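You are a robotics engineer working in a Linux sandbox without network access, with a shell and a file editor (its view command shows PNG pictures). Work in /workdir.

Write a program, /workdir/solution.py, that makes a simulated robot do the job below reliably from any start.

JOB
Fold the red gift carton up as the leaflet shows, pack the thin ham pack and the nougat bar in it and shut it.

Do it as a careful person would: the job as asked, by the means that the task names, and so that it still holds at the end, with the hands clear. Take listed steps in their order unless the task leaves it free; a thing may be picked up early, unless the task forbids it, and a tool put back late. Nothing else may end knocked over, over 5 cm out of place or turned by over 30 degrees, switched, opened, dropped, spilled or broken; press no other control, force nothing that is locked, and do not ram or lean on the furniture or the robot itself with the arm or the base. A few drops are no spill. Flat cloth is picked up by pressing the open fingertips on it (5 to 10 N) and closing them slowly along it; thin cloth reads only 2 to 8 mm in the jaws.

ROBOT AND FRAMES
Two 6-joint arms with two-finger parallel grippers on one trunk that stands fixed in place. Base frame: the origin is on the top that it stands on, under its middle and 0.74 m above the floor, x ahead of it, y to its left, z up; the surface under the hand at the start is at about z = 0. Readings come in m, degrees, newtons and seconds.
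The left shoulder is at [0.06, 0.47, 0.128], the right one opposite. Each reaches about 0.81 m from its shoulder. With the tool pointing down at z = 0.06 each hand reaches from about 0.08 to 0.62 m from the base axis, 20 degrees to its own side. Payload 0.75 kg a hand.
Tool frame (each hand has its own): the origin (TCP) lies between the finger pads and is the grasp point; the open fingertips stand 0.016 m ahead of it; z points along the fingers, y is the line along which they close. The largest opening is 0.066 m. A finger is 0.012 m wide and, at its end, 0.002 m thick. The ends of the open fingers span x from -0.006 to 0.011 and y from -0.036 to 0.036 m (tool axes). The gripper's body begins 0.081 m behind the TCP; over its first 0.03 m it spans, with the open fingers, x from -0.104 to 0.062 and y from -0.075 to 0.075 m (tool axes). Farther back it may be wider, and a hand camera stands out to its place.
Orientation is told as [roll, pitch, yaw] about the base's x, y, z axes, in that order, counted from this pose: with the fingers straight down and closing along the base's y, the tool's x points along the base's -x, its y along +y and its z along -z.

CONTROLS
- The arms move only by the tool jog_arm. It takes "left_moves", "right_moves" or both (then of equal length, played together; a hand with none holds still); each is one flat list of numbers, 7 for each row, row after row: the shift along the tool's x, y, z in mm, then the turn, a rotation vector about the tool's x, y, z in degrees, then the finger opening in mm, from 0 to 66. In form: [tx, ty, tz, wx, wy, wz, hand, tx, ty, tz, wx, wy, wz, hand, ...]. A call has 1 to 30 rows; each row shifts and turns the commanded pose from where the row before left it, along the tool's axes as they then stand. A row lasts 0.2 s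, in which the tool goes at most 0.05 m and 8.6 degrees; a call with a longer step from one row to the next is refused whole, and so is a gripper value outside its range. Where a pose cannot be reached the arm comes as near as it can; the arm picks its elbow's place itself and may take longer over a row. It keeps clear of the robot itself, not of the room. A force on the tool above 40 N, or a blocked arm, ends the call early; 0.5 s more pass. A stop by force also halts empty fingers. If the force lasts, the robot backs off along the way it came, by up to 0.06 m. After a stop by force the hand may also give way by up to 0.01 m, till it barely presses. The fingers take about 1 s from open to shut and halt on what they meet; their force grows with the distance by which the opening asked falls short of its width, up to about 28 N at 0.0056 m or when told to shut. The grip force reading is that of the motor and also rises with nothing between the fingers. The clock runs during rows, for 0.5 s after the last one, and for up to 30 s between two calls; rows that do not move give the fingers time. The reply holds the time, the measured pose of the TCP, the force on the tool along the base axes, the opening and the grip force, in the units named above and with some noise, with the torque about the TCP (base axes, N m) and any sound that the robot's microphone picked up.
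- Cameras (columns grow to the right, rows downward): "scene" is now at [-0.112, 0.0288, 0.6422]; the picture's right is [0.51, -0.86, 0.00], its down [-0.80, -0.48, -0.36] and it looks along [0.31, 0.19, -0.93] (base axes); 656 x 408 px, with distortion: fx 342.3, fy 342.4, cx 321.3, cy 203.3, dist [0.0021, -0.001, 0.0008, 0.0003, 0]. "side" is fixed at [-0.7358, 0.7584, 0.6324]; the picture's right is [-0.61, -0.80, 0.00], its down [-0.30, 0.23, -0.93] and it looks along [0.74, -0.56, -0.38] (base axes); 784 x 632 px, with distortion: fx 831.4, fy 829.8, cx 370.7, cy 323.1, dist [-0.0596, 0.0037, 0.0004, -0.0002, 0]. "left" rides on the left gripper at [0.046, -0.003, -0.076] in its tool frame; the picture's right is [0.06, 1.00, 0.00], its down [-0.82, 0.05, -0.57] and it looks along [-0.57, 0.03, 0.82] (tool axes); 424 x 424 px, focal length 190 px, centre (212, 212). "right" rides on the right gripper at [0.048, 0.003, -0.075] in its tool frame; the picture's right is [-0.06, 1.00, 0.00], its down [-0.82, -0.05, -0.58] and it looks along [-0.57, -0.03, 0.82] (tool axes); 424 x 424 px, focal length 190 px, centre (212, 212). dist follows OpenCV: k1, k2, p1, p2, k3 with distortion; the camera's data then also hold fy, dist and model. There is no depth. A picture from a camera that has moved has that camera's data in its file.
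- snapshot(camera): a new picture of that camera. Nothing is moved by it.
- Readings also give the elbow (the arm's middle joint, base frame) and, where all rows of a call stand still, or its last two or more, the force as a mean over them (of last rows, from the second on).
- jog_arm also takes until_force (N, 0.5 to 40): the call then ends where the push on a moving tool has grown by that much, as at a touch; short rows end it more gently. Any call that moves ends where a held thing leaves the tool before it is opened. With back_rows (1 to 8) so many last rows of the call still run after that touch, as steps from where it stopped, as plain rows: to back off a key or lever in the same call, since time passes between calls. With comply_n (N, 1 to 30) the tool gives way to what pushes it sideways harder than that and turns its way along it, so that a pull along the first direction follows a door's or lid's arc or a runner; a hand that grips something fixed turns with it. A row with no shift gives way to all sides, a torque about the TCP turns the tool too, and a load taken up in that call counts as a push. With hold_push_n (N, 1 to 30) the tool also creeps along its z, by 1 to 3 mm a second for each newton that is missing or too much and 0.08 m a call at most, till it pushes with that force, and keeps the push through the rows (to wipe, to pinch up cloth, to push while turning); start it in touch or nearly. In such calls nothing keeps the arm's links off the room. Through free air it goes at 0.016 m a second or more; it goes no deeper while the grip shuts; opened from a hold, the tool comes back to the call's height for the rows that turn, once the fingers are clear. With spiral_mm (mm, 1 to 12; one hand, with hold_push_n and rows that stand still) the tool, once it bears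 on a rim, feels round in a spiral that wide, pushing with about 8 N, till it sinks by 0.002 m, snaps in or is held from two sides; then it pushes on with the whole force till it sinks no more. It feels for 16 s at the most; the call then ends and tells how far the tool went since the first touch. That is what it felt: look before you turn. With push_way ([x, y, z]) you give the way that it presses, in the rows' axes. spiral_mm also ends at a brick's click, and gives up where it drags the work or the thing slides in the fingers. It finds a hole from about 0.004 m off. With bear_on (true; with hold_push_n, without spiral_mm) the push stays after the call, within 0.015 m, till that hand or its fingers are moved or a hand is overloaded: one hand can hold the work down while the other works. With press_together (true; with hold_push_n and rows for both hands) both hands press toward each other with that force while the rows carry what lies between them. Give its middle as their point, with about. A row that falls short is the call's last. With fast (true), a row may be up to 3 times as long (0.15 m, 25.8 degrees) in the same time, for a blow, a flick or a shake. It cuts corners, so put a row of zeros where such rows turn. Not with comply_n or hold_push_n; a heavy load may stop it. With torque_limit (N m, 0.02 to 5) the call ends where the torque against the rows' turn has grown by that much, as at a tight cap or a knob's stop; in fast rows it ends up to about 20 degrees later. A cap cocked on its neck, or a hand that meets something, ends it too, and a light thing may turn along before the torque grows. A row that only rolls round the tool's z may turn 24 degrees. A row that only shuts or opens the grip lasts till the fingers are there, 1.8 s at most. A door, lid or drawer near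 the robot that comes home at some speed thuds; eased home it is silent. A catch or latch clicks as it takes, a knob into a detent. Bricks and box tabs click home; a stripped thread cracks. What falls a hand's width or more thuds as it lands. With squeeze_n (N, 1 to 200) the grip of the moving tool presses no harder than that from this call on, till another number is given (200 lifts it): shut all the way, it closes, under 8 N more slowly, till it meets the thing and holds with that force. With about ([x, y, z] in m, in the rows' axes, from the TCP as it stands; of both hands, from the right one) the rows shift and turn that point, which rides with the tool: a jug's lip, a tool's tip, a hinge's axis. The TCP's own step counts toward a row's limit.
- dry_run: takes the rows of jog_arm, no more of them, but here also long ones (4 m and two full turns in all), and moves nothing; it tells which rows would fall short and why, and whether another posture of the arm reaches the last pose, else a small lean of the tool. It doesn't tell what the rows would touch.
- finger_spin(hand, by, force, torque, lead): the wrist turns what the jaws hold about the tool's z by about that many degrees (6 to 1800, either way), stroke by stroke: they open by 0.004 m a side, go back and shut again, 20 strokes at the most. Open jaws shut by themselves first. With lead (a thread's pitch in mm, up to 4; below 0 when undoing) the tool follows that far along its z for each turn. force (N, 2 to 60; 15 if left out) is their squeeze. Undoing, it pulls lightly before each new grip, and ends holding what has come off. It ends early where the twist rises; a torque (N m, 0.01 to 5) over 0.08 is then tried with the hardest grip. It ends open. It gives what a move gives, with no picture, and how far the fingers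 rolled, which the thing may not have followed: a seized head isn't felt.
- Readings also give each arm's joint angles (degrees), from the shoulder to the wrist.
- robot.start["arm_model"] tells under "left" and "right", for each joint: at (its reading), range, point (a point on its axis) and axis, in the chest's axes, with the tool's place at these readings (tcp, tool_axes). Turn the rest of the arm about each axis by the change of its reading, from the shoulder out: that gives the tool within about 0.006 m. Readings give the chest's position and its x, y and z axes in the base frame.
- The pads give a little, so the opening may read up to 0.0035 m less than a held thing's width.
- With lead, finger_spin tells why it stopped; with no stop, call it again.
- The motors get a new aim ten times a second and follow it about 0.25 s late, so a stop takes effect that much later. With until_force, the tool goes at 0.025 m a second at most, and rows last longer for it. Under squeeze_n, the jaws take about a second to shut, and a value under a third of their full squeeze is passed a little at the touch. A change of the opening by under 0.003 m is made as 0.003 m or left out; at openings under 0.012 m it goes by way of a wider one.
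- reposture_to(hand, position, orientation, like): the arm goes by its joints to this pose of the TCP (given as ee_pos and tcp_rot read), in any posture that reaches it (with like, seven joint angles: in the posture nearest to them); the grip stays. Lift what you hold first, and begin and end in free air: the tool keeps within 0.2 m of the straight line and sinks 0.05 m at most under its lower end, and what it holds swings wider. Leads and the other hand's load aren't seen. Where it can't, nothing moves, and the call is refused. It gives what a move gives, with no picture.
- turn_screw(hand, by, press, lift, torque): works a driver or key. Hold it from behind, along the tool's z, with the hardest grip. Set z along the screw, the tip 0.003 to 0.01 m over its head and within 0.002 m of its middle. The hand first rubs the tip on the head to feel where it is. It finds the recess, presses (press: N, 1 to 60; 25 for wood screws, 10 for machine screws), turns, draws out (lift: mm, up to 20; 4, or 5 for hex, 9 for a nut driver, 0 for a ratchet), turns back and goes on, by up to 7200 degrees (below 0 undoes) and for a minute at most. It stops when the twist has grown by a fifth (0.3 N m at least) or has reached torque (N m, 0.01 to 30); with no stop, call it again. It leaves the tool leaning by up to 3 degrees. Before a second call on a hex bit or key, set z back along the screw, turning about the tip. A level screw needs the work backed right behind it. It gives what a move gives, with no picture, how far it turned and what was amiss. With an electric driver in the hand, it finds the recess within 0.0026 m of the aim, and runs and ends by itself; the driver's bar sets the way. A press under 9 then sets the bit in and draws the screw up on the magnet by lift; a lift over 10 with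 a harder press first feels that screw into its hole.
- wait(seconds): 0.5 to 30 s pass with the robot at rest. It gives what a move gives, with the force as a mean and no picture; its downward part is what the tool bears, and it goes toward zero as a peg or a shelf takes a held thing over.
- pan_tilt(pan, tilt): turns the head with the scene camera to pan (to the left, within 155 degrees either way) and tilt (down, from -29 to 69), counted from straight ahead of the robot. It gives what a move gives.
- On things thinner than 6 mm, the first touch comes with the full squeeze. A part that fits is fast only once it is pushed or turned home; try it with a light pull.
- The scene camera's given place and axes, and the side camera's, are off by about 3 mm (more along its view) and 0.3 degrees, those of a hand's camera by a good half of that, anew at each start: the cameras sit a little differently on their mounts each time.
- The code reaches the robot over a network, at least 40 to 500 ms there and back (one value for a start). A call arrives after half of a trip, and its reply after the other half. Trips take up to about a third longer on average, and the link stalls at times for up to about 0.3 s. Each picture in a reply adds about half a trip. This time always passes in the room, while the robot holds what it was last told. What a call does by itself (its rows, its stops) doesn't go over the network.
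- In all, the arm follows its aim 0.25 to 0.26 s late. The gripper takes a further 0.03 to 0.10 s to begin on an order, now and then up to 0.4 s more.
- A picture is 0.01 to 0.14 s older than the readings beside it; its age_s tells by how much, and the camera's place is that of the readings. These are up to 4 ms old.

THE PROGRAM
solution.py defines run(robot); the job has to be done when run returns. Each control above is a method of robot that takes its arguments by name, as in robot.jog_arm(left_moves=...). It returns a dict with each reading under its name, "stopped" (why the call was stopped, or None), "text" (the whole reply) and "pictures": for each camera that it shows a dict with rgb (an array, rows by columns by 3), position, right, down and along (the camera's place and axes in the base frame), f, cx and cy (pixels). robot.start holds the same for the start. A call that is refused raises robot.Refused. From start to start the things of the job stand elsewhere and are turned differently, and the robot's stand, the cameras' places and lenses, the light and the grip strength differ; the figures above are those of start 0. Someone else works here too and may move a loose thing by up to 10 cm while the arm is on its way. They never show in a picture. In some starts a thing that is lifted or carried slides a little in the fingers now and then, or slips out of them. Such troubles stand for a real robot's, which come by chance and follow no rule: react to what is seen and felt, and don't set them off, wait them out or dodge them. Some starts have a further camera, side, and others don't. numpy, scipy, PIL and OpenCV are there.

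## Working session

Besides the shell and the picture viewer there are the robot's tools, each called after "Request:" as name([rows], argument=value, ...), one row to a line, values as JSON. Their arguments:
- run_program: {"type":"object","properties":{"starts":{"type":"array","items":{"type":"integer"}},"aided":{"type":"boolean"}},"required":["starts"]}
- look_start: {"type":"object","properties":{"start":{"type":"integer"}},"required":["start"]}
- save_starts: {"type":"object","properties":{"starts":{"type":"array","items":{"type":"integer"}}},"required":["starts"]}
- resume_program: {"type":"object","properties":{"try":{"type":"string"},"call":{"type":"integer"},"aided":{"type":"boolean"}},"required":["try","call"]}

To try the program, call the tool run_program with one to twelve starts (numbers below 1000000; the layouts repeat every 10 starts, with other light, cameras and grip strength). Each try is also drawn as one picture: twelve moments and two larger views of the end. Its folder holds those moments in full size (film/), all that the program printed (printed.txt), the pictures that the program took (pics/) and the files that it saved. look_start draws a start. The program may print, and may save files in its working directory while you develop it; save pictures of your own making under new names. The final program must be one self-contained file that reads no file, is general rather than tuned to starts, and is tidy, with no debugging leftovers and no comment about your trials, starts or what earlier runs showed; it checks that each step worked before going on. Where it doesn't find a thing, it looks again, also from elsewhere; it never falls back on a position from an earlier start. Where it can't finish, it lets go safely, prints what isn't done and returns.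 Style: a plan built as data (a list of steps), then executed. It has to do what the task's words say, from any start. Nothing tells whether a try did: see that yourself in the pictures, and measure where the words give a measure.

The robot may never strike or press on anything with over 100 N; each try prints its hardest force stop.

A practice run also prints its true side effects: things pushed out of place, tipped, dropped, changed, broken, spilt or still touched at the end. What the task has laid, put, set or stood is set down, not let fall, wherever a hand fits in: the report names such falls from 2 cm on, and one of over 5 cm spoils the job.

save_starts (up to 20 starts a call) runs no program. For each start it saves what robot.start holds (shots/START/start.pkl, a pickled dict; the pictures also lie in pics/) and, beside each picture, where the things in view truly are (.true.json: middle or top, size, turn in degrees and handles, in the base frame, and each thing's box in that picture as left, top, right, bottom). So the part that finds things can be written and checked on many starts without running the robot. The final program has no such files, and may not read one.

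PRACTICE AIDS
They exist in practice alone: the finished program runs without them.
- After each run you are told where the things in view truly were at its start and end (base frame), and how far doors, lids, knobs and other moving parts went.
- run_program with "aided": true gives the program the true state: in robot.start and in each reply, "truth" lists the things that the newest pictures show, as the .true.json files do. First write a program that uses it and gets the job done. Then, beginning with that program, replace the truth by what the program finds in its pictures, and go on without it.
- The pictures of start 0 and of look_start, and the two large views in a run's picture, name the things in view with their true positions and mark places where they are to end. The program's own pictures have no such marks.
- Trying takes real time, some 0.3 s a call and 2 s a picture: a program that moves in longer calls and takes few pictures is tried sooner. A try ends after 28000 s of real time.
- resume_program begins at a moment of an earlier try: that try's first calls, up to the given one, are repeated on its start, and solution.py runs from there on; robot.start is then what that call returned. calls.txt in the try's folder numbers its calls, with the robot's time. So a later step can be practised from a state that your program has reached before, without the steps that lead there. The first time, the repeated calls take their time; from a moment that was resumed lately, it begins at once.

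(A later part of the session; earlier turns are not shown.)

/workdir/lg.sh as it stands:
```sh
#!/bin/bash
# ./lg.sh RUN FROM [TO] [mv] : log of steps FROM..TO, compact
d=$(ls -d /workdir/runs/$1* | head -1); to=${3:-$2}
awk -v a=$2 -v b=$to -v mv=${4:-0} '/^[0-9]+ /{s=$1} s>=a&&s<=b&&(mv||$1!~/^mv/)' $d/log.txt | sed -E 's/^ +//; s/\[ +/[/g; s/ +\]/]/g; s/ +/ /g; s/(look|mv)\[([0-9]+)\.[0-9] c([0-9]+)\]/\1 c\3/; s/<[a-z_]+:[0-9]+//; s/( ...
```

```bash
cd /workdir && W=170 ./lg.sh 075_start103 20 21 1 | sed 's/|H.*F[0-9]*//' | grep -v "release\|rest" | head -56; echo; W=170 ./lg.sh 075_start113 20 23 1 | sed 's/|H.*F[0-9]*//' | grep -v "release\|rest\|park\|find\|pick\|withdraw" | head -50
```

```text
20 fold the tuck flap [944.4 c351 cpu27]
c353 hold:1149 l to[120 -50 100] e[0.5 0.2 -0.2] F[-2 1 0] w0.0 
look c355 hold:1151 err[-0.6 -3 -0.5] n156/0.94 ~B:88 ~lid:-10 
c356 hold:1157 l to[10 12 3] e[-1.1 0 2.6] F[1 -1 5] w0.0 moved[0.1 2 0]
c357 hold:1161 l to[10 12 3] e[-1 0.2 2.1] F[1 -2 23] w0.0 
look c358 hold:1164 err[0.3 -3.3 -0.4] n138/0.95 ~B:88 ~lid:-10 
c360 bend_lid:1393 r to[25 64 150] e[-0.8 -1.2 -3] F[-0 1 4] w1.7 tuck=2 
c361 bend_lid:1397 r to[25 122 82] e[-0.6 0.9 6.7] F[-3 3 2] w2.0 B=86 lid=-70 tuck=91 
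c363 bend_lid:1399 r to[150 20 190] e[-1 -0.5 -1] F[-3 2 0] w40.1 B=89 lid=-40 
look c366 check_fold:1171 err[0.4 -3.2 -0.4] n148/0.94 ~B:89 ~lid:-37 
look c367 check_fold:1171 err[0.5 -3.1 -0.3] n146/0.94 ~B:89 ~lid:-38 ~tuck:51 
21 pack the ham [981.9 c367 cpu28]
c369 park:790 l to[340 10 190] e[-1.2 0.3 -0.2] F[-0 3 1] w0.0 tuck=52
c371 park:790 r to[340 10 190] e[-0.5 0.2 -1] F[0 -1 -2] w64.3 
look c373 pack:1459 err[-0.2 -3.3 -0.4] n174/0.87 ~B:88 ~lid:-37 
find[c374] locate:916 ham pack r520 0.84 at[197.8 503.6 -160] err[5.7 -2.5 2]
c375 pick:958 l to[198 504 100] e[0.2 0.3 0] F[2 -0 1] w66.0 
find[c376] look_down_at:945 ham pack r60 0.75 at[197.8 503.6 -160] err[5.7 -2.5 2]
find[c376] look_down_at:946 ham pack r8 0.77 at[197.5 501.4 -162] err[6.7 -0.5 0]
c377 grasp_for:934 l to[197 501 100] e[-0.3 2 -0.1] F[2 1 1] w66.0 
dry left hand would fall short: row 1 (row 1: the arm would meet the robot's body; short by 0.024 m and 0.0 degrees; no clear posture reaches the last pose from here; it 
c380 pick:961 l to[197 501 28] e[-0.3 -0.1 -0.3] F[1 -1 2] w66.0 
find[c381] look_down_at:945 ham pack r60 0.76 at[197.5 501.4 -160] err[6.7 -0.5 2]
find[c381] look_down_at:946 ham pack r8 0.75 at[197.8 500.4 -162] err[6.7 0.5 0]
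c382 pick:964 l to[197 501 8] e[-0.4 0 0.1] F[-0 0 2] w66.0 
c383 pick:965 l to[197 501 8] e[-2 -0.2 -1.3] F[2 -0 3] w37.7 
c384 pick:967 l to[197 501 40] e[0.5 0.3 -1.4] F[-1 -0 -4] w38.1 
look c385 pack:1469 err[-0.1 -3.3 -0.4] n174/0.88 ~B:88 ~lid:-37 
c387 pack:1470 l to[0 -3 85] e[-1.4 3.7 -5.9] F[-2 1 -1] w37.7 
find[c388] offset_of:1435 ham pack r(60, 10) 0.60 at[314.7 -4.7 90.6] err[4.3 4.3 0.6]
c389 lay_down:1452 l to[1 2 13] e[-0.2 2 -1.4] F[-4 1 9] w38.1 moved[-0.1 -2 -1]
c390 let_go_of:978 l to[1 2 13] e[-0 1.5 -1.7] F[-2 0 1] w43.2 F=87 B=86
c391 lay_down:1454 l to[0 -3 95] e[0 0.2 -3.4] F[-8 3 -1] w43.2 moved[4.7 -6.3 0] tilt=15
find[c392] offset_of:1435 ham pack r(60, 24) 0.40 at[341.4 -45 93.6] err[-38.3 -23.4 0.6]
c393 leave:1445 l to[150 -90 110] e[-1.2 0.2 -2.1] F[-3 1 -2] w43.2 moved[-146.8 -88.4 0] tilt=15
c394 park:790 l to[340 10 190] e[-0.7 0.2 -1.4] F[-2 2 0] w43.2 moved[-194.4 92.3 -1] tilt=31
Attempt 1 to pack the ham failed: the ham pack isn't seen in the middle of the carton.
c396 withdraw:1564 l to[344 5 190] e[0.3 -0.9 -1.5] F[-1 1 -0] w50.3 F=83 B=83 Rt=93 Ri=86 tilt=31
c397 park:790 l to[340 10 190] e[0.3 -0.6 -1.4] F[-0 -3 -3] w50.3 tilt=31
c399 withdraw:1564 r to[336 -14 190] e[1.3 2.6 4.1] F[1 -0 -1] w64.3 tilt=32
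c400 park:790 r to[340 10 190] e[1.1 0.3 -0.5] F[0 3 1] w64.3 tilt=32
c402 park:790 l to[340 10 190] e[-0 0.8 -0.5] F[1 -0 -2] w50.3 tilt=32
c404 park:790 r to[340 10 190] e[0.4 -0.4 0.2] F[1 -1 -2] w64.3 tilt=32
look c406 pack:1459 FAILED fit=(np.int64(5), np.float64(0.03875968992248062)) tilt=32
Attempt 2 to pack the ham failed: the carton isn't seen in the shape that it should have.
c407 withdraw:1564 l to[344 5 190] e[-0.9 1 1] F[0 1 -2] w55.8 F=80 B=80 Rt=89 Ri=90 tilt=32
c408 park:790 l to[340 10 190] e[-0.6 0.4 -1.3] F[-1 3 0] w56.1 tilt=32
c410 withdraw:1564 r to[336 -14 190] e[-0.6 0.5 1.7] F[1 -1 0] w64.3 tilt=32
c411 park:790 r to[340 10 190] e[-0.8 -0.7 0.1] F[-1 1 1] w64.3 tilt=32
c413 park:790 l to[340 10 190] e[0.1 -1.3 0] F[0 -1 -3] w56.1 tilt=32
c415 park:790 r to[340 10 190] e[-0.5 0.3 -0.5] F[1 -2 -0] w64.3 tilt=32
look c417 pack:1459 FAILED fit=(np.int64(4), np.float64(0.027777777777777776)) tilt=32
Attempt 3 to pack the ham failed: the carton isn't seen in the shape that it should have.
c418 withdraw:1564 l to[344 5 190] e[-0.3 0.5 1.7] F[-1 0 -2] w60.5 F=78 B=78 Rt=86 Ri=93 tilt=33
c419 park:790 l to[340 10 190] e[-0.2 0.4 -0.8] F[-1 2 1] w60.5 tilt=33
c421 withdraw:1564 r to[336 -14 190] e[-0.4 1.9 0.4] F[1 0 -0] w64.3 tilt=33

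20 fold the tuck flap [992.9 c358 cpu28]
c360 hold:1149 l to[120 -50 100] e[1.6 -1.1 -2.1] F[3 1 -1] w0.0 
look c362 hold:1151 err[0.4 -3.3 -0.3] n181/0.96 ~B:87 ~lid:-9 
c363 hold:1157 l to[10 12 3] e[-0.3 -0.1 2.6] F[0 -2 5] w0.0 
c364 hold:1161 l to[10 12 3] e[-0.3 0 2.1] F[3 -3 24] w0.0 
look c365 hold:1164 err[-0.3 -3.5 -0.4] n150/0.97 ~B:88 ~lid:-9 
c367 bend_lid:1393 r to[25 63 150] e[1.7 -0.8 -5.4] F[4 -2 0] w1.8 tuck=4 
c368 bend_lid:1397 r to[25 122 82] e[1.7 2.4 10.1] F[4 -3 17] w2.0 B=84 lid=-63 tuck=85 
c370 bend_lid:1399 r to[150 20 190] e[-1.4 -0.4 0.1] F[-3 3 -0] w39.9 B=89 lid=-34 
look c373 check_fold:1171 err[0.1 -3.6 0.2] n164/0.95 ~B:88 ~lid:-32 
look c374 check_fold:1171 err[0.4 -3.4 0.1] n155/0.96 ~B:89 ~lid:-38 ~tuck:55 
21 pack the ham [1030.9 c374 cpu29]
look c380 pack:1459 err[-0.4 -3.7 -0.1] n185/0.88 ~B:89 ~lid:-36 
c384 grasp_for:934 l to[197 500 100] e[0.1 0.7 -0] F[0 0 1] w66.0 
dry left hand would fall short: row 1 (row 1: the arm would meet the robot's body; short by 0.024 m and 0.0 degrees; no clear posture reaches the last pose from here; it 
look c392 pack:1469 err[-0.3 -3.7 -0.1] n180/0.88 ~B:89 ~lid:-36 
c394 pack:1470 l to[0 -3 85] e[-1.1 3 5.3] F[-3 0 -1] w37.7 
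c396 lay_down:1452 l to[0 2 13] e[-1.2 1.2 -0.8] F[-1 -0 3] w38.0 
c397 let_go_of:978 l to[0 2 13] e[-0.4 0.7 -0.9] F[2 -0 -0] w43.2 F=87 B=87
c398 lay_down:1454 l to[0 -3 95] e[-0.6 -0.9 0.2] F[-6 3 1] w44.7 F=89 B=89 tuck=45 Rt=93 Rw=89 moved[21.8 -15 0]
c400 leave:1445 l to[150 -90 110] e[-1 -1 -1.7] F[-4 2 1] w44.7 
Attempt 1 to pack the ham failed: the ham pack isn't seen in the middle of the carton.
look c413 pack:1459 err[-0.9 -3.3 -0.7] n180/0.86 ~B:89 ~lid:-35 
c415 pack:1462 l to[-0 -3 85] e[3 0.8 -2.4] F[6 -2 -1] w44.7 
c418 leave:1445 l to[150 -90 110] e[-1 0.6 0.8] F[-4 1 1] w44.7 
22 pack the nougat [1128.8 c420 cpu33]
look c425 pack:1459 err[-0.7 -3.3 -0.8] n182/0.86 ~B:89 ~lid:-36 
c429 grasp_for:934 r to[90 -258 100] e[0.6 -0.6 -0] F[0 3 1] w65.7 
look c436 pack:1469 err[-0.7 -3.4 -0.8] n180/0.85 ~B:89 ~lid:-35 
c437 pack:1470 r to[-0 -3 85] e[2 -0.1 -3.7] F[5 -2 -1] w32.4 
c439 lay_down:1452 r to[3 2 30] e[0.9 -0.7 -2.1] F[0 0 0] w32.4 
c440 let_go_of:978 r to[3 2 30] e[1.1 -0.9 -4.5] F[-2 1 2] w39.4 
c441 lay_down:1454 r to[-0 -3 95] e[-0 -0.8 -0.8] F[-0 1 -2] w39.4 
c443 leave:1445 r to[150 -90 110] e[1.4 0.4 0.6] F[-4 1 0] w39.4 
23 shut the lid [1172.8 c445 cpu36]
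c448 hold:1149 l to[135 -30 95] e[-0.1 -0.5 -1.3] F[2 -2 0] w23.5 
look c450 hold:1151 err[-0.8 -3.4 -0.7] n185/0.84 ~B:89 ~lid:-35 
c451 hold:1157 l to[82 -15 51] e[0.7 -1.7 0.5] F[4 -2 4] w12.0 moved[2.1 0.8 0]
c452 hold:1161 l to[81 -15 51] e[-0.3 -1.6 -2.2] F[2 -2 20] w13.9 Lt=94 Li=86
look c453 hold:1164 err[0.2 -3.6 -0.3] n190/0.91 ~B:89 ~lid:-37 
c454 shut_lid:1502 r to[20 112 102] e[0.8 -0.1 -2.4] F[2 -3 0] w0.0 
c455 shut_lid:1503 r to[20 -2 95] e[1 0.5 -1.5] F[3 -1 2] w0.0 B=91 lid=49 moved[1.9 -1.2 -1] 
c456 shut_lid:1506 r to[20 -19 113] e[2.3 4.5 -2.5] F[-5 7 -0] w49.8 lid=45 
c457 shut_lid:1507 r to[20 -23 99] e[0.2 -4.5 -1.3] F[-2 2 3] w43.9 lid=51 tuck=57 moved[0.9 -2.1 -1] 
c458 shut_lid:1508 r to[20 -14 91] e[1.5 -5.9 -4.3] F[-2 -1 4] w28.2 lid=60 tuck=95 moved[-2.6 7.1 5] 
c459 shut_lid:1509 r to[20 -23 70] e[0.8 -3.9 -3.4] F[0 -3 6] w28.6 F=91 lid=75 tuck=84 moved[-0.6 3.1 2] 
c460 shut_lid:1510 r to[20 -36 82] e[0.8 0.6 -2.2] F[2 -1 1] w47.8 tuck=52 
c464 shut_lid:1512 r to[20 -40 63] e[0.9 1.7 1.8] F[2 0 14] w47.1 lid=86 tuck=36 moved[2 -0.3 -1]
c466 shut_lid:1515 r to[150 -30 130] e[0.8 -0.3 -1.5] F[-2 3 1] w47.6 lid=52 tuck=41 moved[2.7 -2.4 0]
look c472 check_fold:1171 err[-2.6 -4.1 0.2] n329/0.77 ~B:92 ~lid:49 
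```

```bash
cd /workdir && cat src/d_table.py; for d in runs/075_start*; do echo -n "${d:(-3)} "; grep -E "bend_lid:139[37]" $d/log.txt | tail -2 | sed 's/|H.*F[0-9]*//; s/.* r to//' | tr '\n' ' ' | tr -s ' '; echo; done
```

```text
# ---------------------------------------------------------------- handling the goods

GRIP_HEIGHT = 8.0
GENTLE, FIRM = 5, 200                   # the grip's squeeze
ALL_YAWS = range(0, 360, 10)
SPARE_PLACES = {LEFT: ((90, 255, 90), (280, 490, 90), (330, 560, 0), (40, 190, 90)),
                RIGHT: ((90, -255, 90), (30, -190, 90))}
GOODS_AREA = ((-60, -420, 0), (450, -420, 0), (500, 0, 0), (450, 420, 0), (450, 720, 0), (-60, 720, 0))
# Ways to take a thing that lies near an arm's base: lean, shift along the thing, and twist.
GRASPS = ((0, 0, 0), (20, 0, 0), (25, 20, 0), (30, 25, 15), (30, 25, -15), (35, 35, 25), (35, 35, -25))


def hand_for(place):
    return LEFT if place[1] > 0 else RIGHT


def goods_picture(cell, picture):
    """The picture with bare table where the carton is, and beyond where goods can lie."""
    picture, corners = copy(picture), np.array(GOODS_AREA, float)
    border = np.concatenate([np.linspace(a, b, 20) for a, b in zip(corners, np.roll(corners, -1, 0))])
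    area = cv2.fillPoly(np.zeros(picture.card.shape, np.uint8), [picture.project(border).astype(np.int32)], 1)
    hidden = cv2.dilate(silhouette(cell.shape, picture), np.ones((3, 3), np.uint8)) >= area
    picture.tones = np.where(hidden[..., None], np.median(picture.tones[picture.wood > 0], 0), picture.tones)
    return picture


def locate(cell, goods):
    """Look the table over for a thing."""
    for picture in cell.survey():
        score, place = goods.find(goods_picture(cell, picture), (200, 100, goods.size[2]), 520, ALL_YAWS, 4)
        if score > 0.58:
            cell.places[goods] = place
            return place
    raise Failed(f"the {goods.name} isn't seen")


def camera_side(hand, place):
    """The camera's side for jaws across a thing, with the gripper's long side away from the head's mast."""
    home = azimuth(SHOULDER[hand][:2] - place[:2])
    camera = home + wrap(2 * (place[2] - home)) / 2
    return camera + 180 * (np.linalg.norm(on_table((*place[:2], camera), (-100, 0, 0))) < 85)


def grasp_for(cell, hand, place, attempt):
    """The spot on the table, the tool's axes and their lean with which the hand has room to take a thing."""
    camera = camera_side(hand, place)
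    margin = on_table((0, 0, azimuth(SHOULDER[hand] - place)), (6, 0, 0))
    cell.move(hand, To((*place[:2], 100), aim(camera), free=True))
    for lean, shift, twist in GRASPS[attempt // 2:]:
        spot, axes = on_table((*place[:2], camera), (-shift, 0, 0))[:2], aim(camera + twist) @ turn(y=lean)
        if cell.has_room(hand, margin + (*spot, 0), axes):
            return spot, axes, turn(y=lean)
    raise Failed(f"the {hand} hand has no room at {place[:2].round()}")


def look_down_at(cell, hand, goods):
    """Where the hand's camera shows a thing, near where it was last seen."""
    picture = goods_picture(cell, cell.picture(hand))
    _, place = goods.find(picture, (*cell.places[goods][:2], goods.size[2]), 60, ALL_YAWS, 4)
    score, place = goods.find(picture, (*place[:2], goods.size[2]), 8, place[2] + np.arange(-8, 9, 2), 1)
    if score < 0.55:
        raise Failed(f"the {goods.name} isn't where it was")
    cell.places[goods] = place
    return place


def pick(cell, goods, attempt):
    """Take a thing up from where it was last seen. Gives the hand that has it, and that hand's lean."""
    place = cell.places[goods]
    hand = hand_for(place)
    cell.use_frame()
    cell.move(hand, To((*place[:2], 100), aim(camera_side(hand, place)), OPEN, free=True), To(seconds=0.4))
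    place = look_down_at(cell, hand, goods)
    spot, axes, lean = grasp_for(cell, hand, place, attempt)
    cell.move(hand, To((*spot, 70), axes, free=True), To((*spot, 28)), To(seconds=0.4))
    if max(apart(look_down_at(cell, hand, goods), place)) > 8:
        raise Failed(f"the {goods.name} has been moved")
    cell.move(hand, To((*spot, GRIP_HEIGHT), speed=60))
    cell.move(hand, To(gap=0, seconds=2), squeeze_n=GENTLE)
    check_grip(cell, hand, goods)
    cell.move(hand, To((*spot, 40), speed=80), carrying=True)
    return hand, lean


def check_grip(cell, hand, goods):
    if abs(cell.width(hand) - goods.size[1]) > 6:
        raise Failed(f"the {goods.name} isn't in the hand")


def let_go_of(cell, hand):
    cell.arms[hand].gap = min(OPEN, cell.width(hand) + 7)
    cell.move(hand, To(seconds=0.8), squeeze_n=FIRM)


def room_round(cell, place):
    """How far a thing at `place` is from the blank's way to the work place and from the hands at work."""
    start = place_of(cell.shape)
    outline = on_table(start, np.pad(np.concatenate(list(RIMS.values()))[:, 0], ((0, 0), (0, 1))))[:, :2]
    swept = outline + np.linspace(0, 1, 8)[:, None, None] * (TURNING_PLACE - on_table(start, PIVOT))[:2]
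    to_hands = max(150 - place[0], abs(place[1]) - 400) + 30
    return min(np.linalg.norm(swept - place[:2], axis=-1).min() - 40,
               np.linalg.norm(TURNING_PLACE[:2] - place[:2]) - 260, to_hands)


def put_aside(cell, attempt, goods):
    """Move a thing out of the way of the work, if it lies in it."""
    cell.look()
    place = locate(cell, goods)
    if room_round(cell, place) > 45:
        return
    picture = goods_picture(cell, cell.picture(SCENE))

    def merit(spot):
        bare = picture.from_above(picture.wood, (*spot[:2], 0), spot[2], (65, 35), 5).mean()
        return min(room_round(cell, spot), 50) + 200 * min(bare, 0.9)

    spot = np.array(max(SPARE_PLACES[hand_for(place)], key=merit), float)
    if apart(spot, place)[0] < 25:
        return
    hand, lean = pick(cell, goods, attempt)
    cell.move(hand, To((*spot[:2], 40), aim(camera_side(hand, spot)) @ lean, free=True), carrying=True)
    cell.move(hand, To((*spot[:2], GRIP_HEIGHT - 1), speed=50), carrying=True)
    check_grip(cell, hand, goods)
    let_go_of(cell, hand)
    cell.move(hand, To((*spot[:2], 30), speed=80))
    cell.park(hand)
    if apart(locate(cell, goods), spot)[0] > 50:
        raise Failed(f"the {goods.name} isn't where it was put")


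# ---------------------------------------------------------------- sliding the blank to the work place

SLACK = (0, 0, 0)
TURNING_PLACE = np.array([310.0, 0.0, 0.0])
PIVOT = np.array([0.0, 25.0, 0.0])
DRAG_FORCE, TABLE_FRICTION = 7, 0.45
SLIP = 1.2              # the fingertips go farther than the card


def touch_down(cell, hand, point, force, toward):
    """Set the shut fingertips on something flat, with the hand leaning toward an azimuth."""
    axes = aim(azimuth(SHOULDER[hand] - point), 15, toward)
    cell.move(hand, To((*point[:2], 45), axes, 0, free=True), To(point + (0, 0, 10)), To(point + (0, 0, 1), speed=40),
              To(push=(0, 0, -force), seconds=0.4))


def drag(cell, hand, start, end):
    """With the fingertips on the card, take it along, feeling its height anew at each stage."""
    for point in np.linspace(start, end, int(np.linalg.norm(end - start) / 60) + 2)[1:]:
        tip, _ = cell.pose(hand)
        push = on_table((0, 0, azimuth(point - tip)), (TABLE_FRICTION * DRAG_FORCE, 0, -DRAG_FORCE))
        cell.move(hand, To(tip, push=push), To((*point[:2], tip[2]), speed=45))


def lift_off(cell, hand):
    cell.move(hand, To(push=SLACK), To(cell.pose(hand)[0] + (0, 0, 30), speed=80))
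    cell.park(hand)


def draw_blank(cell, pivot, goal):
    hand, way = hand_for(pivot + goal), goal - pivot
    touch_down(cell, hand, pivot + (0, 0, CARD), DRAG_FORCE, azimuth(SHOULDER[hand] - pivot))
    drag(cell, hand, pivot, goal + way * min(SLIP - 1, 20 / np.linalg.norm(way)))
    lift_off(cell, hand)
    cell.shape = flat_blank(place_of(cell.shape) + way)


def turn_blank(cell, goal, angle):
    """Push an end flap sideways by its edge. The blank then turns about a point on its other half."""
    place, sense = place_of(cell.shape), np.sign(angle)

    def turned(side, point, angle):
        centre = on_table(place, (-side * 100, 35, 0))
        return centre + turn(z=angle) @ (on_table(place, point) - centre)

    def path_for(side):
        steps = (-3 * sense, *np.linspace(0, angle, int(abs(angle) / 8) + 2))
        return np.array([turned(side, (side * 165, -side * sense * 44, 0), step) for step in steps])

    def drawback(option):
        """A fingertip that is pushed straight away from its shoulder digs into the table."""
        hand, side = option
        path = path_for(side)
        reach = np.linalg.norm((path - SHOULDER[hand])[:, :2], axis=1)
        outward = np.diff(reach) / np.linalg.norm(np.diff(path, axis=0), axis=1)
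        return (np.linalg.norm(turned(side, PIVOT, angle) - goal) + 400 * max(0, outward.max() - 0.5)
                + 3 * max(0, reach.max() - 580) + 3 * max(0, 160 - path[:, 0].min()))

    hand, side = min(((hand, side) for hand in SIDE for side in (-1, 1)), key=drawback)
    path = path_for(side)
    touch_down(cell, hand, path[0], 3, azimuth(path[-1] - path[0]))
    height = (0, 0, cell.pose(hand)[0][2])
    cell.move(hand, *(To(point + height, push=on_table((0, 0, azimuth(point - before)), (2, 0, -2)), speed=45)
                      for before, point in zip(path, path[1:])))
    lift_off(cell, hand)
    cell.shape = flat_blank((*turned(side, (0, 0, 0), angle)[:2], place[2] + angle))


def slide_blank(cell, attempt):
    """Draw and turn the blank with the fingertips to where both hands can work on it."""
    for _ in range(16):
        place = place_of(cell.look())
        pivot, angle = on_table(place, PIVOT), wrap(WORK_PLACE[2] - place[2])
        goal = TURNING_PLACE if abs(angle) > 25 else on_table(WORK_PLACE, PIVOT)
        cell.use_frame()
        if np.linalg.norm(goal - pivot) > (55 if abs(angle) > 2.5 else 12):
            draw_blank(cell, pivot, goal)
        elif abs(angle) > 2.5:
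            turn_blank(cell, goal, angle / np.ceil(abs(angle) / 30))
        else:
            return
    raise Failed("the blank doesn't come to the work place")
100 [ 25. 63. 150.] e[ 0.2 -1.6 -4.1] F[1. 1. 5.] w1.7 tuck=3 [ 25. 122. 82.] e[0.6 0.9 3.9] F[2. 1. 9.] w2.0 B=86 lid=-71 tuck=91 
101 [ 25. 60. 151.] e[-0.1 -3.2 -4.7] F[ 2. -2. 1.] w1.9 tuck=1 [ 25. 122. 82.] e[-0.1 1. 9.2] F[ 3. -1. 16.] w2.0 B=85 lid=-66 tuck=86 
102 [ 25. 59. 151.] e[-0.9 -0.2 -3.1] F[ 1. -0. 5.] w1.7 tuck=3 [ 25. 122. 82.] e[-1.2 1.2 5.5] F[2. 0. 4.] w2.0 B=86 lid=-70 tuck=91 
103 [ 25. 64. 150.] e[-0.8 -1.2 -3. ] F[-0. 1. 4.] w1.7 tuck=2 [ 25. 122. 82.] e[-0.6 0.9 6.7] F[-3. 3. 2.] w2.0 B=86 lid=-70 tuck=91 
104 [ 25. 61. 151.] e[ 0.8 -0.6 -4.2] F[ 3. -2. 1.] w2.1 tuck=2 [ 25. 122. 82.] e[0. 1.8 4.3] F[ 3. 1. 13.] w2.1 B=86 lid=-70 tuck=90 
105 [ 25. 61. 151.] e[-1. -0.6 -5.6] F[1. 0. 2.] w1.9 tuck=2 [ 25. 122. 82.] e[-1.7 0.7 6.3] F[ 1. 1. 12.] w1.9 B=86 lid=-68 tuck=88 moved[1.2 1.9 0. ] 
106 [ 25. 59. 151.] e[-0.8 -1.1 -3.1] F[1. 1. 3.] w1.8 tuck=3 [ 25. 122. 82.] e[-0.8 0.5 3.7] F[-1. 0. 5.] w1.8 B=87 lid=-72 tuck=92 
107 [ 25. 61. 151.] e[-0.6 -1.7 -3.4] F[1. 0. 4.] w1.8 tuck=1 [ 25. 122. 82.] e[-0. 2. 5.1] F[ 2. -1. 14.] w1.8 B=86 lid=-70 tuck=91 
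108 [ 25. 63. 150.] e[-0.1 -1.1 -4.7] F[ 1. -0. 2.] w1.8 tuck=3 [ 25. 122. 82.] e[-0.5 1.5 7.5] F[ 0. -1. 15.] w1.8 B=86 lid=-68 tuck=88 
109 [ 25. 63. 150.] e[-1.5 -1.7 -3.6] F[ 3. -0. 2.] w1.9 tuck=4 [ 25. 122. 82.] e[-1.2 0.5 2.9] F[-0. 0. 5.] w1.9 B=87 lid=-72 tuck=93 
113 [ 25. 63. 150.] e[ 1.7 -0.8 -5.4] F[ 4. -2. 0.] w1.8 tuck=4 [ 25. 122. 82.] e[ 1.7 2.4 10.1] F[ 4. -3. 17.] w2.0 B=84 lid=-63 tuck=85 
119 [ 25. 64. 150.] e[ 0.4 -1.1 -3.8] F[1. 1. 3.] w2.1 tuck=4 [ 25. 122. 82.] e[0.4 1.3 3.5] F[ 3. -1. 10.] w2.1 B=86 lid=-71 tuck=91 
```

```bash
cd /workdir && cat geo.py | head -90; ls runs/075_start103/pics | tail -32 | tr '\n' ' '; cat crop.py
```

```text
"kinematic stand-in with clearances:  python geo.py [x y yaw] [-v -q -f -a] [from=N to=N]"
import sys,pickle,json,runpy,os,numpy as np,cv2
from scipy.spatial import cKDTree, ConvexHull
import glob
for f_ in sorted(glob.glob('/workdir/src/*.py')): exec(compile(open(f_).read(),os.path.basename(f_),'exec'))
np.set_printoptions(precision=1,suppress=True,linewidth=200)
def box(x,y,z): return np.array([[a,b,c] for a in x for b in y for c in z],float)
def grip_parts(w):
    P={}
    for s,n in ((1,'fingerA'),(-1,'fingerB')):
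        P[n]=np.vstack([box((-3,9),(s*w/2,s*(w/2+1.5)),(16,)),box((-22,22),(s*(w/2+4.2),s*(w/2+25)),(-35,)),box((-28,26),(s*(w/2+5.3),s*(w/2+25)),(-48,)),box((-26,16),(s*(w/2+5.3),s*(w/2+25)),(-70,))])
    P['rail']=box((-26,16),(-76,76),(-96,-70)); P['cam']=box((30,63),(-21,21),(-100,-68)); P['motor']=box((-40,12),(-20,20),(-132,-96)); P['dummy']=box((-116,-60),(-21,21),(-136,-95)); P['wrist']=box((-30,30),(-30,30),(-215,-132))
    return {k:v-FINGERTIP for k,v in P.items()}
_c={}
def cloud(V,step=3.):
    key=(V.round(1).tobytes(),step)
    if key not in _c:
        out=[]
        for a,b,c in V[ConvexHull(V,qhull_options='QJ').simplices]:
            n=int(max(np.linalg.norm(b-a),np.linalg.norm(c-a),np.linalg.norm(c-b))/step)+1; i,j=np.mgrid[:n+1,:n+1]; m=i+j<=n
            out.append(a+np.outer(i[m]/n,b-a)+np.outer(j[m]/n,c-a))
        P=np.vstack(out); _c[key]=P[np.unique((P/step*1.3).round(),axis=0,return_index=True)[1]]
    return _c[key]
PAN=[('floor',None,None,None,[(-85.6,-43.5),(85.6,-43.5),(85.6,43.5),(-85.6,43.5)]),
 ('F','floor',(0,-43.5),(-1,0),[(-82.3,-43.5),(-82.3,-96.3),(82.3,-96.3),(82.3,-43.5)]),('B','floor',(0,43.5),(1,0),[(-82.3,43.5),(-82.3,96.5),(82.3,96.5),(82.3,43.5)]),
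 ('lid','B',(0,96.5),(1,0),[(-74.3,96.5),(-74.3,180.3),(74.3,180.3),(74.3,96.5)]),('tuck','lid',(0,180.3),(1,0),[(-70,180.3),(-69,210),(-63,223),(-55,227),(55,227),(63,223),(69,210),(70,180.3)])]
for s,n in ((-1,'L'),(1,'R')):
    m=lambda P:[(s*x,y) for x,y in P]; ear=[(82.3,47),(118,47),(122.5,52),(122,80),(98,94),(82.3,96.3)]
    PAN+=[(n+'fe','F',(s*82.3,0),(0,-s),m([(x,-y) for x,y in ear])),(n+'be','B',(s*82.3,0),(0,-s),m(ear)),(n+'o','floor',(s*85.6,0),(0,-s),m([(85.6,-45),(138.7,-45),(138.7,45),(85.6,45)])),
     (n+'t',n+'o',(s*138.7,0),(0,-s),m([(138.7,-41),(145.5,-41),(145.5,41),(138.7,41)])),(n+'i',n+'t',(s*145.5,0),(0,-s),m([(145.5,-41),(197,-38),(197,38),(145.5,41)])),
     (n+'w','lid',(s*74.3,0),(0,-s),m([(74.3,99),(85,101),(100,113),(112,128),(118,140),(118,160),(74.3,175)]))]
def carton(ang,place):
    T={None:(turn(z=place[2]),np.array([place[0],place[1],0.]))}; out={}
    for n,par,piv,ax,poly in PAN:
        R,t=T[par]
        if piv: r=turn(*(np.r_[ax,0]*ang.get(n,0))); p=np.r_[piv,1.5]; R,t=R@r,t+R@(p-r@p)
        T[n]=R,t; out[n]=(np.array([[x,y,z] for x,y in poly for z in (0,3.)]),R,t)
    return out
def depth(V,P):
    "signed distance bound of points P to hull V"
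    key=V.round(1).tobytes()
    if key not in _c: _c[key]=np.unique(ConvexHull(V).equations.round(4),axis=0)
    E=_c[key]; return (P@E[:,:3].T+E[:,3]).max(1).min()
def clearances(poses,gaps,ang,place,lim=8):
    out={}; G={}
    for h,(p,R) in poses.items(): G[h]={k:(V,cloud(V,2. if k[0]=='f' else 6.)@R.T+p) for k,V in grip_parts(round(gaps[h]/2)*2).items()}
    C=carton(ang,place)
    for h in G:
        for k,(V,P) in G[h].items():
            n=h[0]+'.'+k; out[n,'table']=P[:,2].min(); out[n,'post']=(np.hypot(P[:,0]+P[:,2]*.15,P[:,1])-np.where(P[:,2]<80,52,25)).min()
            for m,(W,R,t) in C.items():
                Q=(P-t)@R
                if np.all(Q.min(0)<W.max(0)+lim) and np.all(Q.max(0)>W.min(0)-lim): out[n,m]=depth(W,Q)
    if len(G)==2:
        p,R=poses[RIGHT]
        for k,(V,P) in G[LEFT].items():
            Q=(P-p)@R
            for m,(W,_) in G[RIGHT].items():
                if np.all(Q.min(0)<W.max(0)+30) and np.all(Q.max(0)>W.min(0)-30): out['l.'+k,'r.'+m]=depth(W,Q)-15
    return {k:v for k,v in out.items() if v<lim}
def draw(poses,gaps,ang,place,views=((0,89),(0,0),(90,0),(35,30)),size=330,scale=.75):
    F=[]; Rc=turn(z=place[2]); c=np.array([place[0],place[1],0])
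    for m,(W,R,t) in carton(ang,place).items(): F.append((W@R.T+t,(60,60,220)))
    for h,(p,R) in poses.items():
        for k,V in grip_parts(gaps[h]).items(): F.append((V@R.T+p,(200,120,60) if h==LEFT else (60,160,60)))
    ims=[]
    for az,el in views:
        im=np.full((size,size,3),255,np.uint8); M=turn(x=el-90)@turn(z=-az); T=[]
        for V,col in F:
            U=((V-c)@Rc-[0,20,80])@M.T; H=ConvexHull(U,qhull_options='QJ')
            T+=[(U[s],col,e) for s,e in zip(H.simplices,H.equations) if e[2]>0]
        zb=np.full((size,size),-1e9)
        for U,col,e in T:
            m=np.zeros((size,size),np.uint8); cv2.fillConvexPoly(m,np.c_[size/2+U[:,0]*scale,size/2-U[:,1]*scale].round().astype(np.int32),1); y,x=np.nonzero(m)
            z=np.clip(-(e[0]*(x-size/2)/scale+e[1]*(size/2-y)/scale+e[3])/max(e[2],1e-3),U[:,2].min(),U[:,2].max()); k=z>zb[y,x]; zb[y[k],x[k]]=z[k]; im[y[k],x[k]]=np.array(col)*(.65+.35*(e[:3]@[.4,.6,.7]))
        ims.append(im)
    return np.hstack(ims)
class Refused(Exception): pass
SHORT={'front':'F','back':'B','lid':'lid','tuck':'tuck'}
for s_ in ('left','right'):
    for n_,k_ in (('front ear','fe'),('back ear','be'),('outer wall','o'),('wall top','t'),('inner wall','i'),('wing','w')): SHORT[s_+' '+n_]=s_[0].upper()+k_
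class Mock:
    Refused=Refused
    def __init__(s,n):
        s.start=pickle.load(open(f'/workdir/shots/{n}/start.pkl','rb')); s.t=0; s.n=0; s.rig=None; s.bad=[]
        s.q={h:np.delete(s.start[h+'_joint angles'],2)*JOINT_SIGN[h] for h in SIDE}; s.o={h:66. for h in SIDE}; s.cmd={h:forward(h,s.q[h]) for h in SIDE}; s.text=''
    def rep(s):
        s.n+=1; r=dict(stopped=None,text=s.text,pictures={},time_s=round(s.t,1))
        for h in SIDE:
            q=s.rig.arms[h].q-s.rig.arms[h].offset if s.rig else s.q[h]; p,R=forward(h,q); r[h+'_ee_pos']=list((p-R@FINGERTIP)/1000); r[h+'_tcp_rot']=list(Rotation.from_matrix(R@POINTING_DOWN).as_euler('xyz',degrees=True))
390_scene.json 390_scene.png 394_scene.json 394_scene.png 397_scene.json 397_scene.png 405_scene.json 405_scene.png 406_scene.json 406_scene.png 412_scene.json 412_scene.png 413_scene.json 413_scene.png 415_left.json 415_left.png 420_left.json 420_left.png 424_scene.json 424_scene.png 427_left.json 427_left.png 431_left.json 431_left.png 445_scene.json 445_scene.png 456_scene.json 456_scene.png 467_scene.json 467_scene.png 478_scene.json 478_scene.png import cv2,sys,numpy as np,glob,json
"python crop.py run cam cols scale [first last]  -> v/m.png : crops round the carton"
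run=sys.argv[1]; cam=sys.argv[2]; cols=int(sys.argv[3]); sc=float(sys.argv[4])
fs=sorted(glob.glob(f'runs/{run}*/pics/*_{cam}.png'),key=lambda f:int(f.split('/')[-1].split('_')[0]))
sel=sys.argv[5:]
if len(sel)==2 and int(sel[1])>int(sel[0]): fs=fs[int(sel[0]):int(sel[1])]
elif sel: fs=[fs[int(i)] for i in sel]
ims=[]
for f in fs:
    im=cv2.imread(f); j=json.load(open(f[:-4]+'.json'))
    if cam in('scene','side'):
        p=np.array([.315,0,.05])-j['position']; z=p@j['along']; u=j['cx']+j['f']*(p@j['right'])/z; v=j['cy']+j['f']*(p@j['down'])/z; w=int(j['f']*.2/z); h=int(w*.68)
        im=cv2.getRectSubPix(im,(2*w,2*h),(u,v))
    im=cv2.resize(im,None,fx=sc,fy=sc,interpolation=cv2.INTER_CUBIC); cv2.putText(im,f.split('/')[-1],(4,14),0,.45,(0,255,255),1); ims.append(im)
h=max(i.shape[0] for i in ims); w=max(i.shape[1] for i in ims); M=np.zeros(((len(ims)+cols-1)//cols*h,cols*w,3),np.uint8)
for k,i in enumerate(ims): M[k//cols*h:k//cols*h+i.shape[0],k%cols*w:k%cols*w+i.shape[1]]=i
cv2.imwrite('v/m.png',M); print(M.shape,len(fs))
```

```bash
cd /workdir && sed -n 90,200p geo.py; python crop.py 075_start103 left 2 1.2 -2 -1
```

```text
            q=s.rig.arms[h].q-s.rig.arms[h].offset if s.rig else s.q[h]; p,R=forward(h,q); r[h+'_ee_pos']=list((p-R@FINGERTIP)/1000); r[h+'_tcp_rot']=list(Rotation.from_matrix(R@POINTING_DOWN).as_euler('xyz',degrees=True))
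            r[h+'_wrist_force']=[0,0,0];r[h+'_wrist_torque']=[0,0,0];r[h+'_gripper_width']=max(8,s.o[h])/1000;r[h+'_gripper_force']=0
            r[h+'_joint angles']=list(np.insert(q*JOINT_SIGN[h],2,0))
        return r
    def jog_arm(s,left_moves=None,right_moves=None,**k):
        for h,m in ((LEFT,left_moves),(RIGHT,right_moves)):
            if m is None: continue
            m=np.reshape(m,(-1,7)); assert len(m)<=30
            for row in m:
                assert np.linalg.norm(row[:3])<=50 and np.linalg.norm(row[3:6])<=8.6 and 0<=row[6]<=66.0001,(h,row)
                p,R=s.cmd[h]; R2=R@turn(*row[3:6]); s.cmd[h]=(p-R@FINGERTIP+R@row[:3]+R2@FINGERTIP,R2); W=np.array([7,4,8,7,4,7]); JOINT_LOW[:]-=W; JOINT_HIGH[:]+=W; q=inverse(h,*s.cmd[h]); JOINT_LOW[:]+=W; JOINT_HIGH[:]-=W
                if q is None: s.bad.append((h,s.cmd[h][0].round()))
                else: s.q[h]=q
                s.o[h]=row[6]
        s.t+=.7+.2*len(left_moves or right_moves)/7; return s.rep()
    def reposture_to(s,hand,position,orientation,like=None):
        R=Rotation.from_euler('xyz',orientation,degrees=True).as_matrix()@POINTING_DOWN; s.cmd[hand]=(np.array(position)*1000+R@FINGERTIP,R); return s.rep()
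    def snapshot(s,camera): s.t+=.4; return dict(pictures={camera:s.start['pictures'][camera]})
    def pan_tilt(s,**k): return s.rep()
    def wait(s,seconds): s.t+=seconds; return s.rep()
def where():
    f=sys._getframe(2); o=[]
    while f.f_code.co_filename.endswith(('_motion.py','_cell.py','_table.py','_fold.py','_plan.py')): o.append(f'{f.f_code.co_name}:{f.f_lineno}'); f=f.f_back
    return '<'.join(o[:3])
_cm=Arm.command; _mv=Rig.move
def simulate(place,first=6,last=99,clear=True,verbose=False,goods={'ham pack':(90,255,90),'nougat bar':(90,-255,90)},offs=None):
    m=Mock(0); cell=Cell(m); m.rig=cell; shots=[]; trace=[]; lim=np.full(6,999.)
    for h in SIDE:
        if offs is not None: cell.arms[h].offset=offs[h]; cell.arms[h].adopt(cell.reading)
    def look(s,loose=None,cameras=None): s.shape={**flat_blank(place),**s.folds}; s.use_carton_frame(); return s.shape
    Cell.look=look; G=globals(); G['check_grip']=G['check_fold']=lambda *a:None; G['offset_of']=lambda *a:0.; G['goods_picture']=lambda c,p:p; G['slide_blank']=lambda *a:None; Rig.has_room=lambda *a:True
    Cell.picture=lambda s,c:None
    Goods.find=lambda s,p,mid,reach,*a:(1,np.array(goods[s.name],float)) if reach!=45 else (0,None)
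    cell.places={g:np.array(goods[g.name],float) for g in (HAM,NOUGAT)}
    real=_cm
    def command(a,q,push): trace.append((q.copy(),a.gap)); return real(a,q,push)
    def move(rig,hand,*ways,**k):
        trace.clear(); before=(rig.arms[hand].q,rig.arms[hand].gap); Arm.command=command
        try: _mv(rig,hand,*ways,**k)
        finally: Arm.command=real
        tr=[before]+trace; n=len(tr); worst={}; w=where(); ang={SHORT[k]:v for k,v in rig.folds.items() if k in SHORT}; o=OTHER[hand]
        Q=np.array([t[0] for t in tr]); np.minimum(lim,np.minimum(Q-JOINT_LOW,JOINT_HIGH-Q).min(0),out=lim)
        for i in (list(range(1,n,2))+[n-1]) if clear else [n-1]:
            P={hand:forward(hand,tr[i][0]),o:forward(o,rig.arms[o].q)}; W={hand:tr[i][1],o:rig.arms[o].gap}
            if clear:
                for k,v in clearances(P,W,ang,place).items():
                    if v<worst.get(k,(99,))[0]: worst[k]=(v,i)
        free=any(x.free for x in ways)
        skip=lambda k: 'finger' in k[0] and not k[1].startswith('r.') and k[1]!='post' and '-f' not in sys.argv and not free
        out=' '.join(f'{a}/{b}:{v:.0f}@{i}' for (a,b),(v,i) in worst.items() if not skip((a,b)) and (a[0]==hand[0] or b.startswith('r.')) and (v<5 or '-a' in sys.argv or b.startswith('r.')))
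        if out or verbose: print(f'  {len(shots)} {w} {hand[0]} n={n-1}{" free" if free else ""}',out,*([tr[-1][0].round().astype(int)] if verbose else []))
        shots.append((P,W,ang,place))
    Rig.move=move
    cell.look()
    cell.anchor(); [cell.park(h) for h in SIDE]
    m.text='heard: click'; fails=[]
    for i,(name,action,args) in enumerate(PLAN):
        if first<=i<=last:
            t=m.t
            if clear: print(i,name)
            if '-r' in sys.argv and action is close_end: cell.folds[args[0]+' inner wall']=70
            try: action(cell,0,*args)
            except Failed as e:
                import traceback; tb=traceback.extract_tb(e.__traceback__); fails.append((name,[f'{f.name}:{f.lineno}' for f in tb[1:3]],str(e)))
                if clear: print('   FAIL',fails[-1])
            if m.bad: fails.append((name,'cmd unreachable',m.bad[0])); m.bad=[]
    withdraw(cell)
    pickle.dump(shots,open('/workdir/v/shots.pkl','wb'))
    return fails,round(m.t),m.n,lim
if __name__=='__main__':
    a=[x for x in sys.argv[1:] if '=' not in x and not x[1:2].isalpha()]; kw=dict(x.split('=') for x in sys.argv[1:] if '=' in x)
    print(simulate(np.array(list(map(float,a))) if a else WORK_PLACE,int(kw.get('from',6)),int(kw.get('to',99)),'-q' not in sys.argv,'-v' in sys.argv))
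(509, 1018, 3) 1
```

View /workdir/v/m.png

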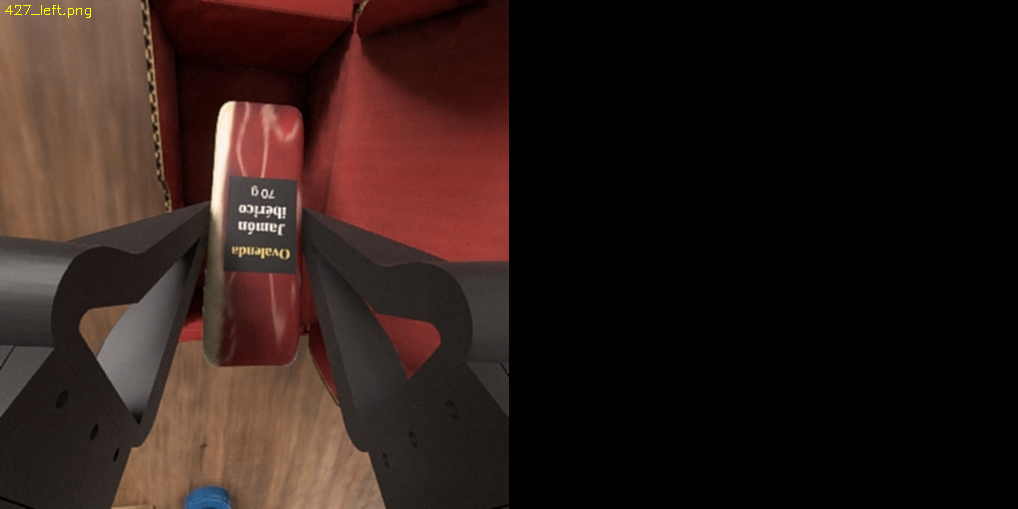

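```bash
cd /workdir && for d in runs/075_start* runs/070_start{32,42,44,45,51,55,56,57}; do echo -n "${d:(-3)} "; awk '/^21 /,/^22 /' $d/log.txt | grep -E "lay_down" | head -4 | grep mv | sed 's/|H.*F[0-9]*//; s/.* [rl] to//; s/ F\[/ [/' | tr '\n' ' ' | tr -s ' ' | sed 's/\.\]/]/g; s/\. / /g' | cut -c1-210; echo; done | grep .; grep -n "^HAM\|^NOUGAT" -A2 src/b_vision.py | cut -c1-150
```

```text
100 [ 1 2 13] e[ 0.6 -0.8 -0.8] [-1 1 2] w37.8 [ 1 2 13] e[ 0.7 -0.5 -0.9] [ 0 -0 4] w44.0 moved[-0.1 -2 2 ] [ 0 -3 95] e[ 0.5 -0 -1.4] [ 0 1 -2] w44.8 
101 [-1 2 13] e[ 1.7 0.2 -0.8] [-0 -1 2] w37.8 [-1 2 13] e[ 1.9 0.5 -1 ] [ 3 -2 4] w43.8 Li=97 [-0 -3 95] e[-1.1 -1.1 -0.6] [-1 0 -2] w44.8 
102 [-0 2 13] e[ 1.1 -2 -2.1] [-1 1 3] w37.8 [ 0 2 13] e[ 1.2 -1.7 -2.5] [ 1 -1 5] w43.7 moved[-0.2 -2 -1 ] [ 0 -3 95] e[-1.9 -2.4 -1.3] [-1 0 -2] w44.8 
103 [ 1 2 13] e[-0.2 2 -1.4] [-4 1 9] w38.1 moved[-0.1 -2 -1 ] [ 1 2 13] e[-0 1.5 -1.7] [-2 0 1] w43.2 F=87 B=86 [ 0 -3 95] e[ 0 0.2 -3.4] [-8 3 -1] w43.2 moved[ 4.7 -6.3 0 ] tilt=15 
104 [ 1 2 13] e[ 0.9 -0.5 -3 ] [1 0 1] w37.6 [ 1 2 13] e[ 1.7 -0.3 -2.9] [ 4 -2 2] w43.5 moved[-1.2 -1.9 0 ] [-0 -3 95] e[-1.4 -1.3 -0.8] [-1 1 -2] w44.6 
105 [ 2 2 13] e[ 1.3 -0.5 -1.5] [-0 -0 0] w37.7 [ 2 2 13] e[ 0.8 -0 -2.6] [-1 -0 5] w44.0 F=88 Li=98 moved[-0.2 -2 0 ] [ 0 -3 95] e[-0 -0.5 -0.1] [-0 -0 -2] w44.8 
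106 [-18 2 13] e[0.2 1.4 0.3] [-2 0 2] w38.2 lid=-40 moved[ 0.6 -4.1 -3 ] [-18 2 13] e[ 0.5 1.5 -0.6] [-2 1 5] w43.6 F=87 B=87 [ 0 -3 95] e[-1.7 2.1 -0.1] [-8 3 1] w44.6 F=89 B=89 Rw=87 moved[ 6 -1.2 0 ] 
107 [ 2 2 13] e[ 1.2 -0.1 -1.7] [-1 -0 1] w37.8 [ 2 2 13] e[ 0.8 1.2 -2.3] [-3 0 6] w43.9 [ 0 -3 95] e[ 0.9 0.7 -0.1] [-1 1 -2] w44.6 
108 [-3 2 13] e[ 1 0.1 -1.7] [-0 -0 2] w37.6 [-3 2 13] e[ 0.8 0.5 -3 ] [-3 0 6] w43.9 F=88 B=88 Li=97 [-0 -3 95] e[-0.2 -0.6 -0.9] [-1 -0 -2] w44.7 Rt=93 Ri=86 moved[-1.1 -2 0 ] 
109 [ 3 2 13] e[ 0.4 1.1 -2.2] [-1 0 1] w37.8 [ 3 2 13] e[ 0.3 1.3 -2.4] [-2 0 6] w43.8 [-0 -3 95] e[0.2 0.4 1.8] [ 5 -2 -1] w44.8 
113 [ 0 2 13] e[-1.2 1.2 -0.8] [-1 -0 3] w38.0 [ 0 2 13] e[-0.4 0.7 -0.9] [ 2 -0 -0] w43.2 F=87 B=87 [ 0 -3 95] e[-0.6 -0.9 0.2] [-6 3 1] w44.7 F=89 B=89 tuck=45 Rt=93 Rw=89 moved[ 21.8 -15 0 ] 
119 [ 3 2 13] e[-0 -0.3 -2.3] [-0 -0 1] w37.8 [ 3 2 13] e[-0.1 -0.1 -3 ] [-2 1 5] w43.7 Li=97 moved[-1.1 -2 0 ] [-0 -3 95] e[-0.5 -0.2 -0.3] [ 5 -2 -1] w44.8 
t32 [ 6 2 13] e[-3 2.5 -0.2] [-1 1 2] w37.8 [ 6 2 13] e[-2.8 2.7 -1.1] [-1 -1 3] w44.2 [ 0 -3 95] e[-3.8 1 -1.1] [ 6 -3 -1] w44.8 
t42 [ 0 2 13] e[ 1.9 0.8 -3 ] [1 0 4] w37.7 [ 0 2 13] e[ 1.8 1.1 -2.8] [-2 2 2] w43.4 F=88 Li=98 [-0 -3 95] e[ 0.8 -0 -2.5] [ 1 -0 -1] w44.7 
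t44 [-3 2 13] e[ 1.3 -0.8 -2 ] [-1 -0 1] w37.8 [-3 2 13] e[ 1.2 -0.5 -2.9] [-2 0 5] w43.3 [-0 -3 95] e[-0.3 -0.4 2 ] [ 0 1 -1] w44.7 
t45 [ 2 2 13] e[ 2.4 -0.3 -1.7] [-1 -0 1] w37.6 [ 2 2 13] e[ 2.9 -0.4 -2.1] [ 2 -1 3] w43.7 F=88 moved[-0.2 -2 0 ] [ 0 -3 95] e[-0.2 -0.5 -0.1] [-0 0 -2] w44.8 
t51 [ 0 2 13] e[ 2.7 -0.5 -2.5] [-1 -0 5] w37.7 [ 0 2 13] e[ 2.6 -0.6 -2.4] [ 1 -0 0] w44.3 F=88 moved[-1.1 -3 1 ] [ 0 -3 95] e[ 0.1 -1.2 -2 ] [-1 1 -2] w44.7 Rt=94 
t55 [ 2 2 13] e[ 3.5 -0.8 -2.9] [-1 0 1] w37.7 [ 2 2 13] e[ 3.2 -0.4 -3.2] [-1 0 6] w43.6 B=88 Li=98 [ 0 -3 95] e[ 3.1 -0.5 -1.3] [-1 1 -2] w44.7 
t56 [-1 2 13] e[ 1.1 0.9 -0.7] [-3 -0 4] w38.0 moved[-0.2 -3 -1 ] [-1 2 13] e[ 1.2 0.8 -0.6] [0 0 1] w43.6 F=87 B=86 [ 0 -3 95] e[ 0.8 0.7 -1.6] [-7 2 0] w44.6 F=89 B=89 moved[ 3.9 -1.2 0 ] 
t57 [ 2 2 13] e[ 1.1 -0 -2.1] [-0 -0 2] w37.6 [ 2 2 13] e[ 0.9 1.1 -2.3] [ 1 -1 3] w44.0 F=89 [ 0 -3 95] e[-0.1 -0.4 -0.7] [-0 0 -2] w44.8 moved[-2 0 0] 
322:HAM = Goods("ham pack", (110, 38, 17), (((-55, 55, -18, 18), (135, 55, 55)), ((-53, 53, 12, 18), (195, 175, 150)),
323-                                        ((-24, 12, -14, 12), (55, 50, 45))))
324:NOUGAT = Goods("nougat bar", (115, 34, 16), (((-57, 57, -17, 17), (205, 195, 170)),
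325-                                             ((-57, -27, -17, 17), (55, 100, 55)), ((-18, 51, -9, 11), (175, 145, 125))))
```

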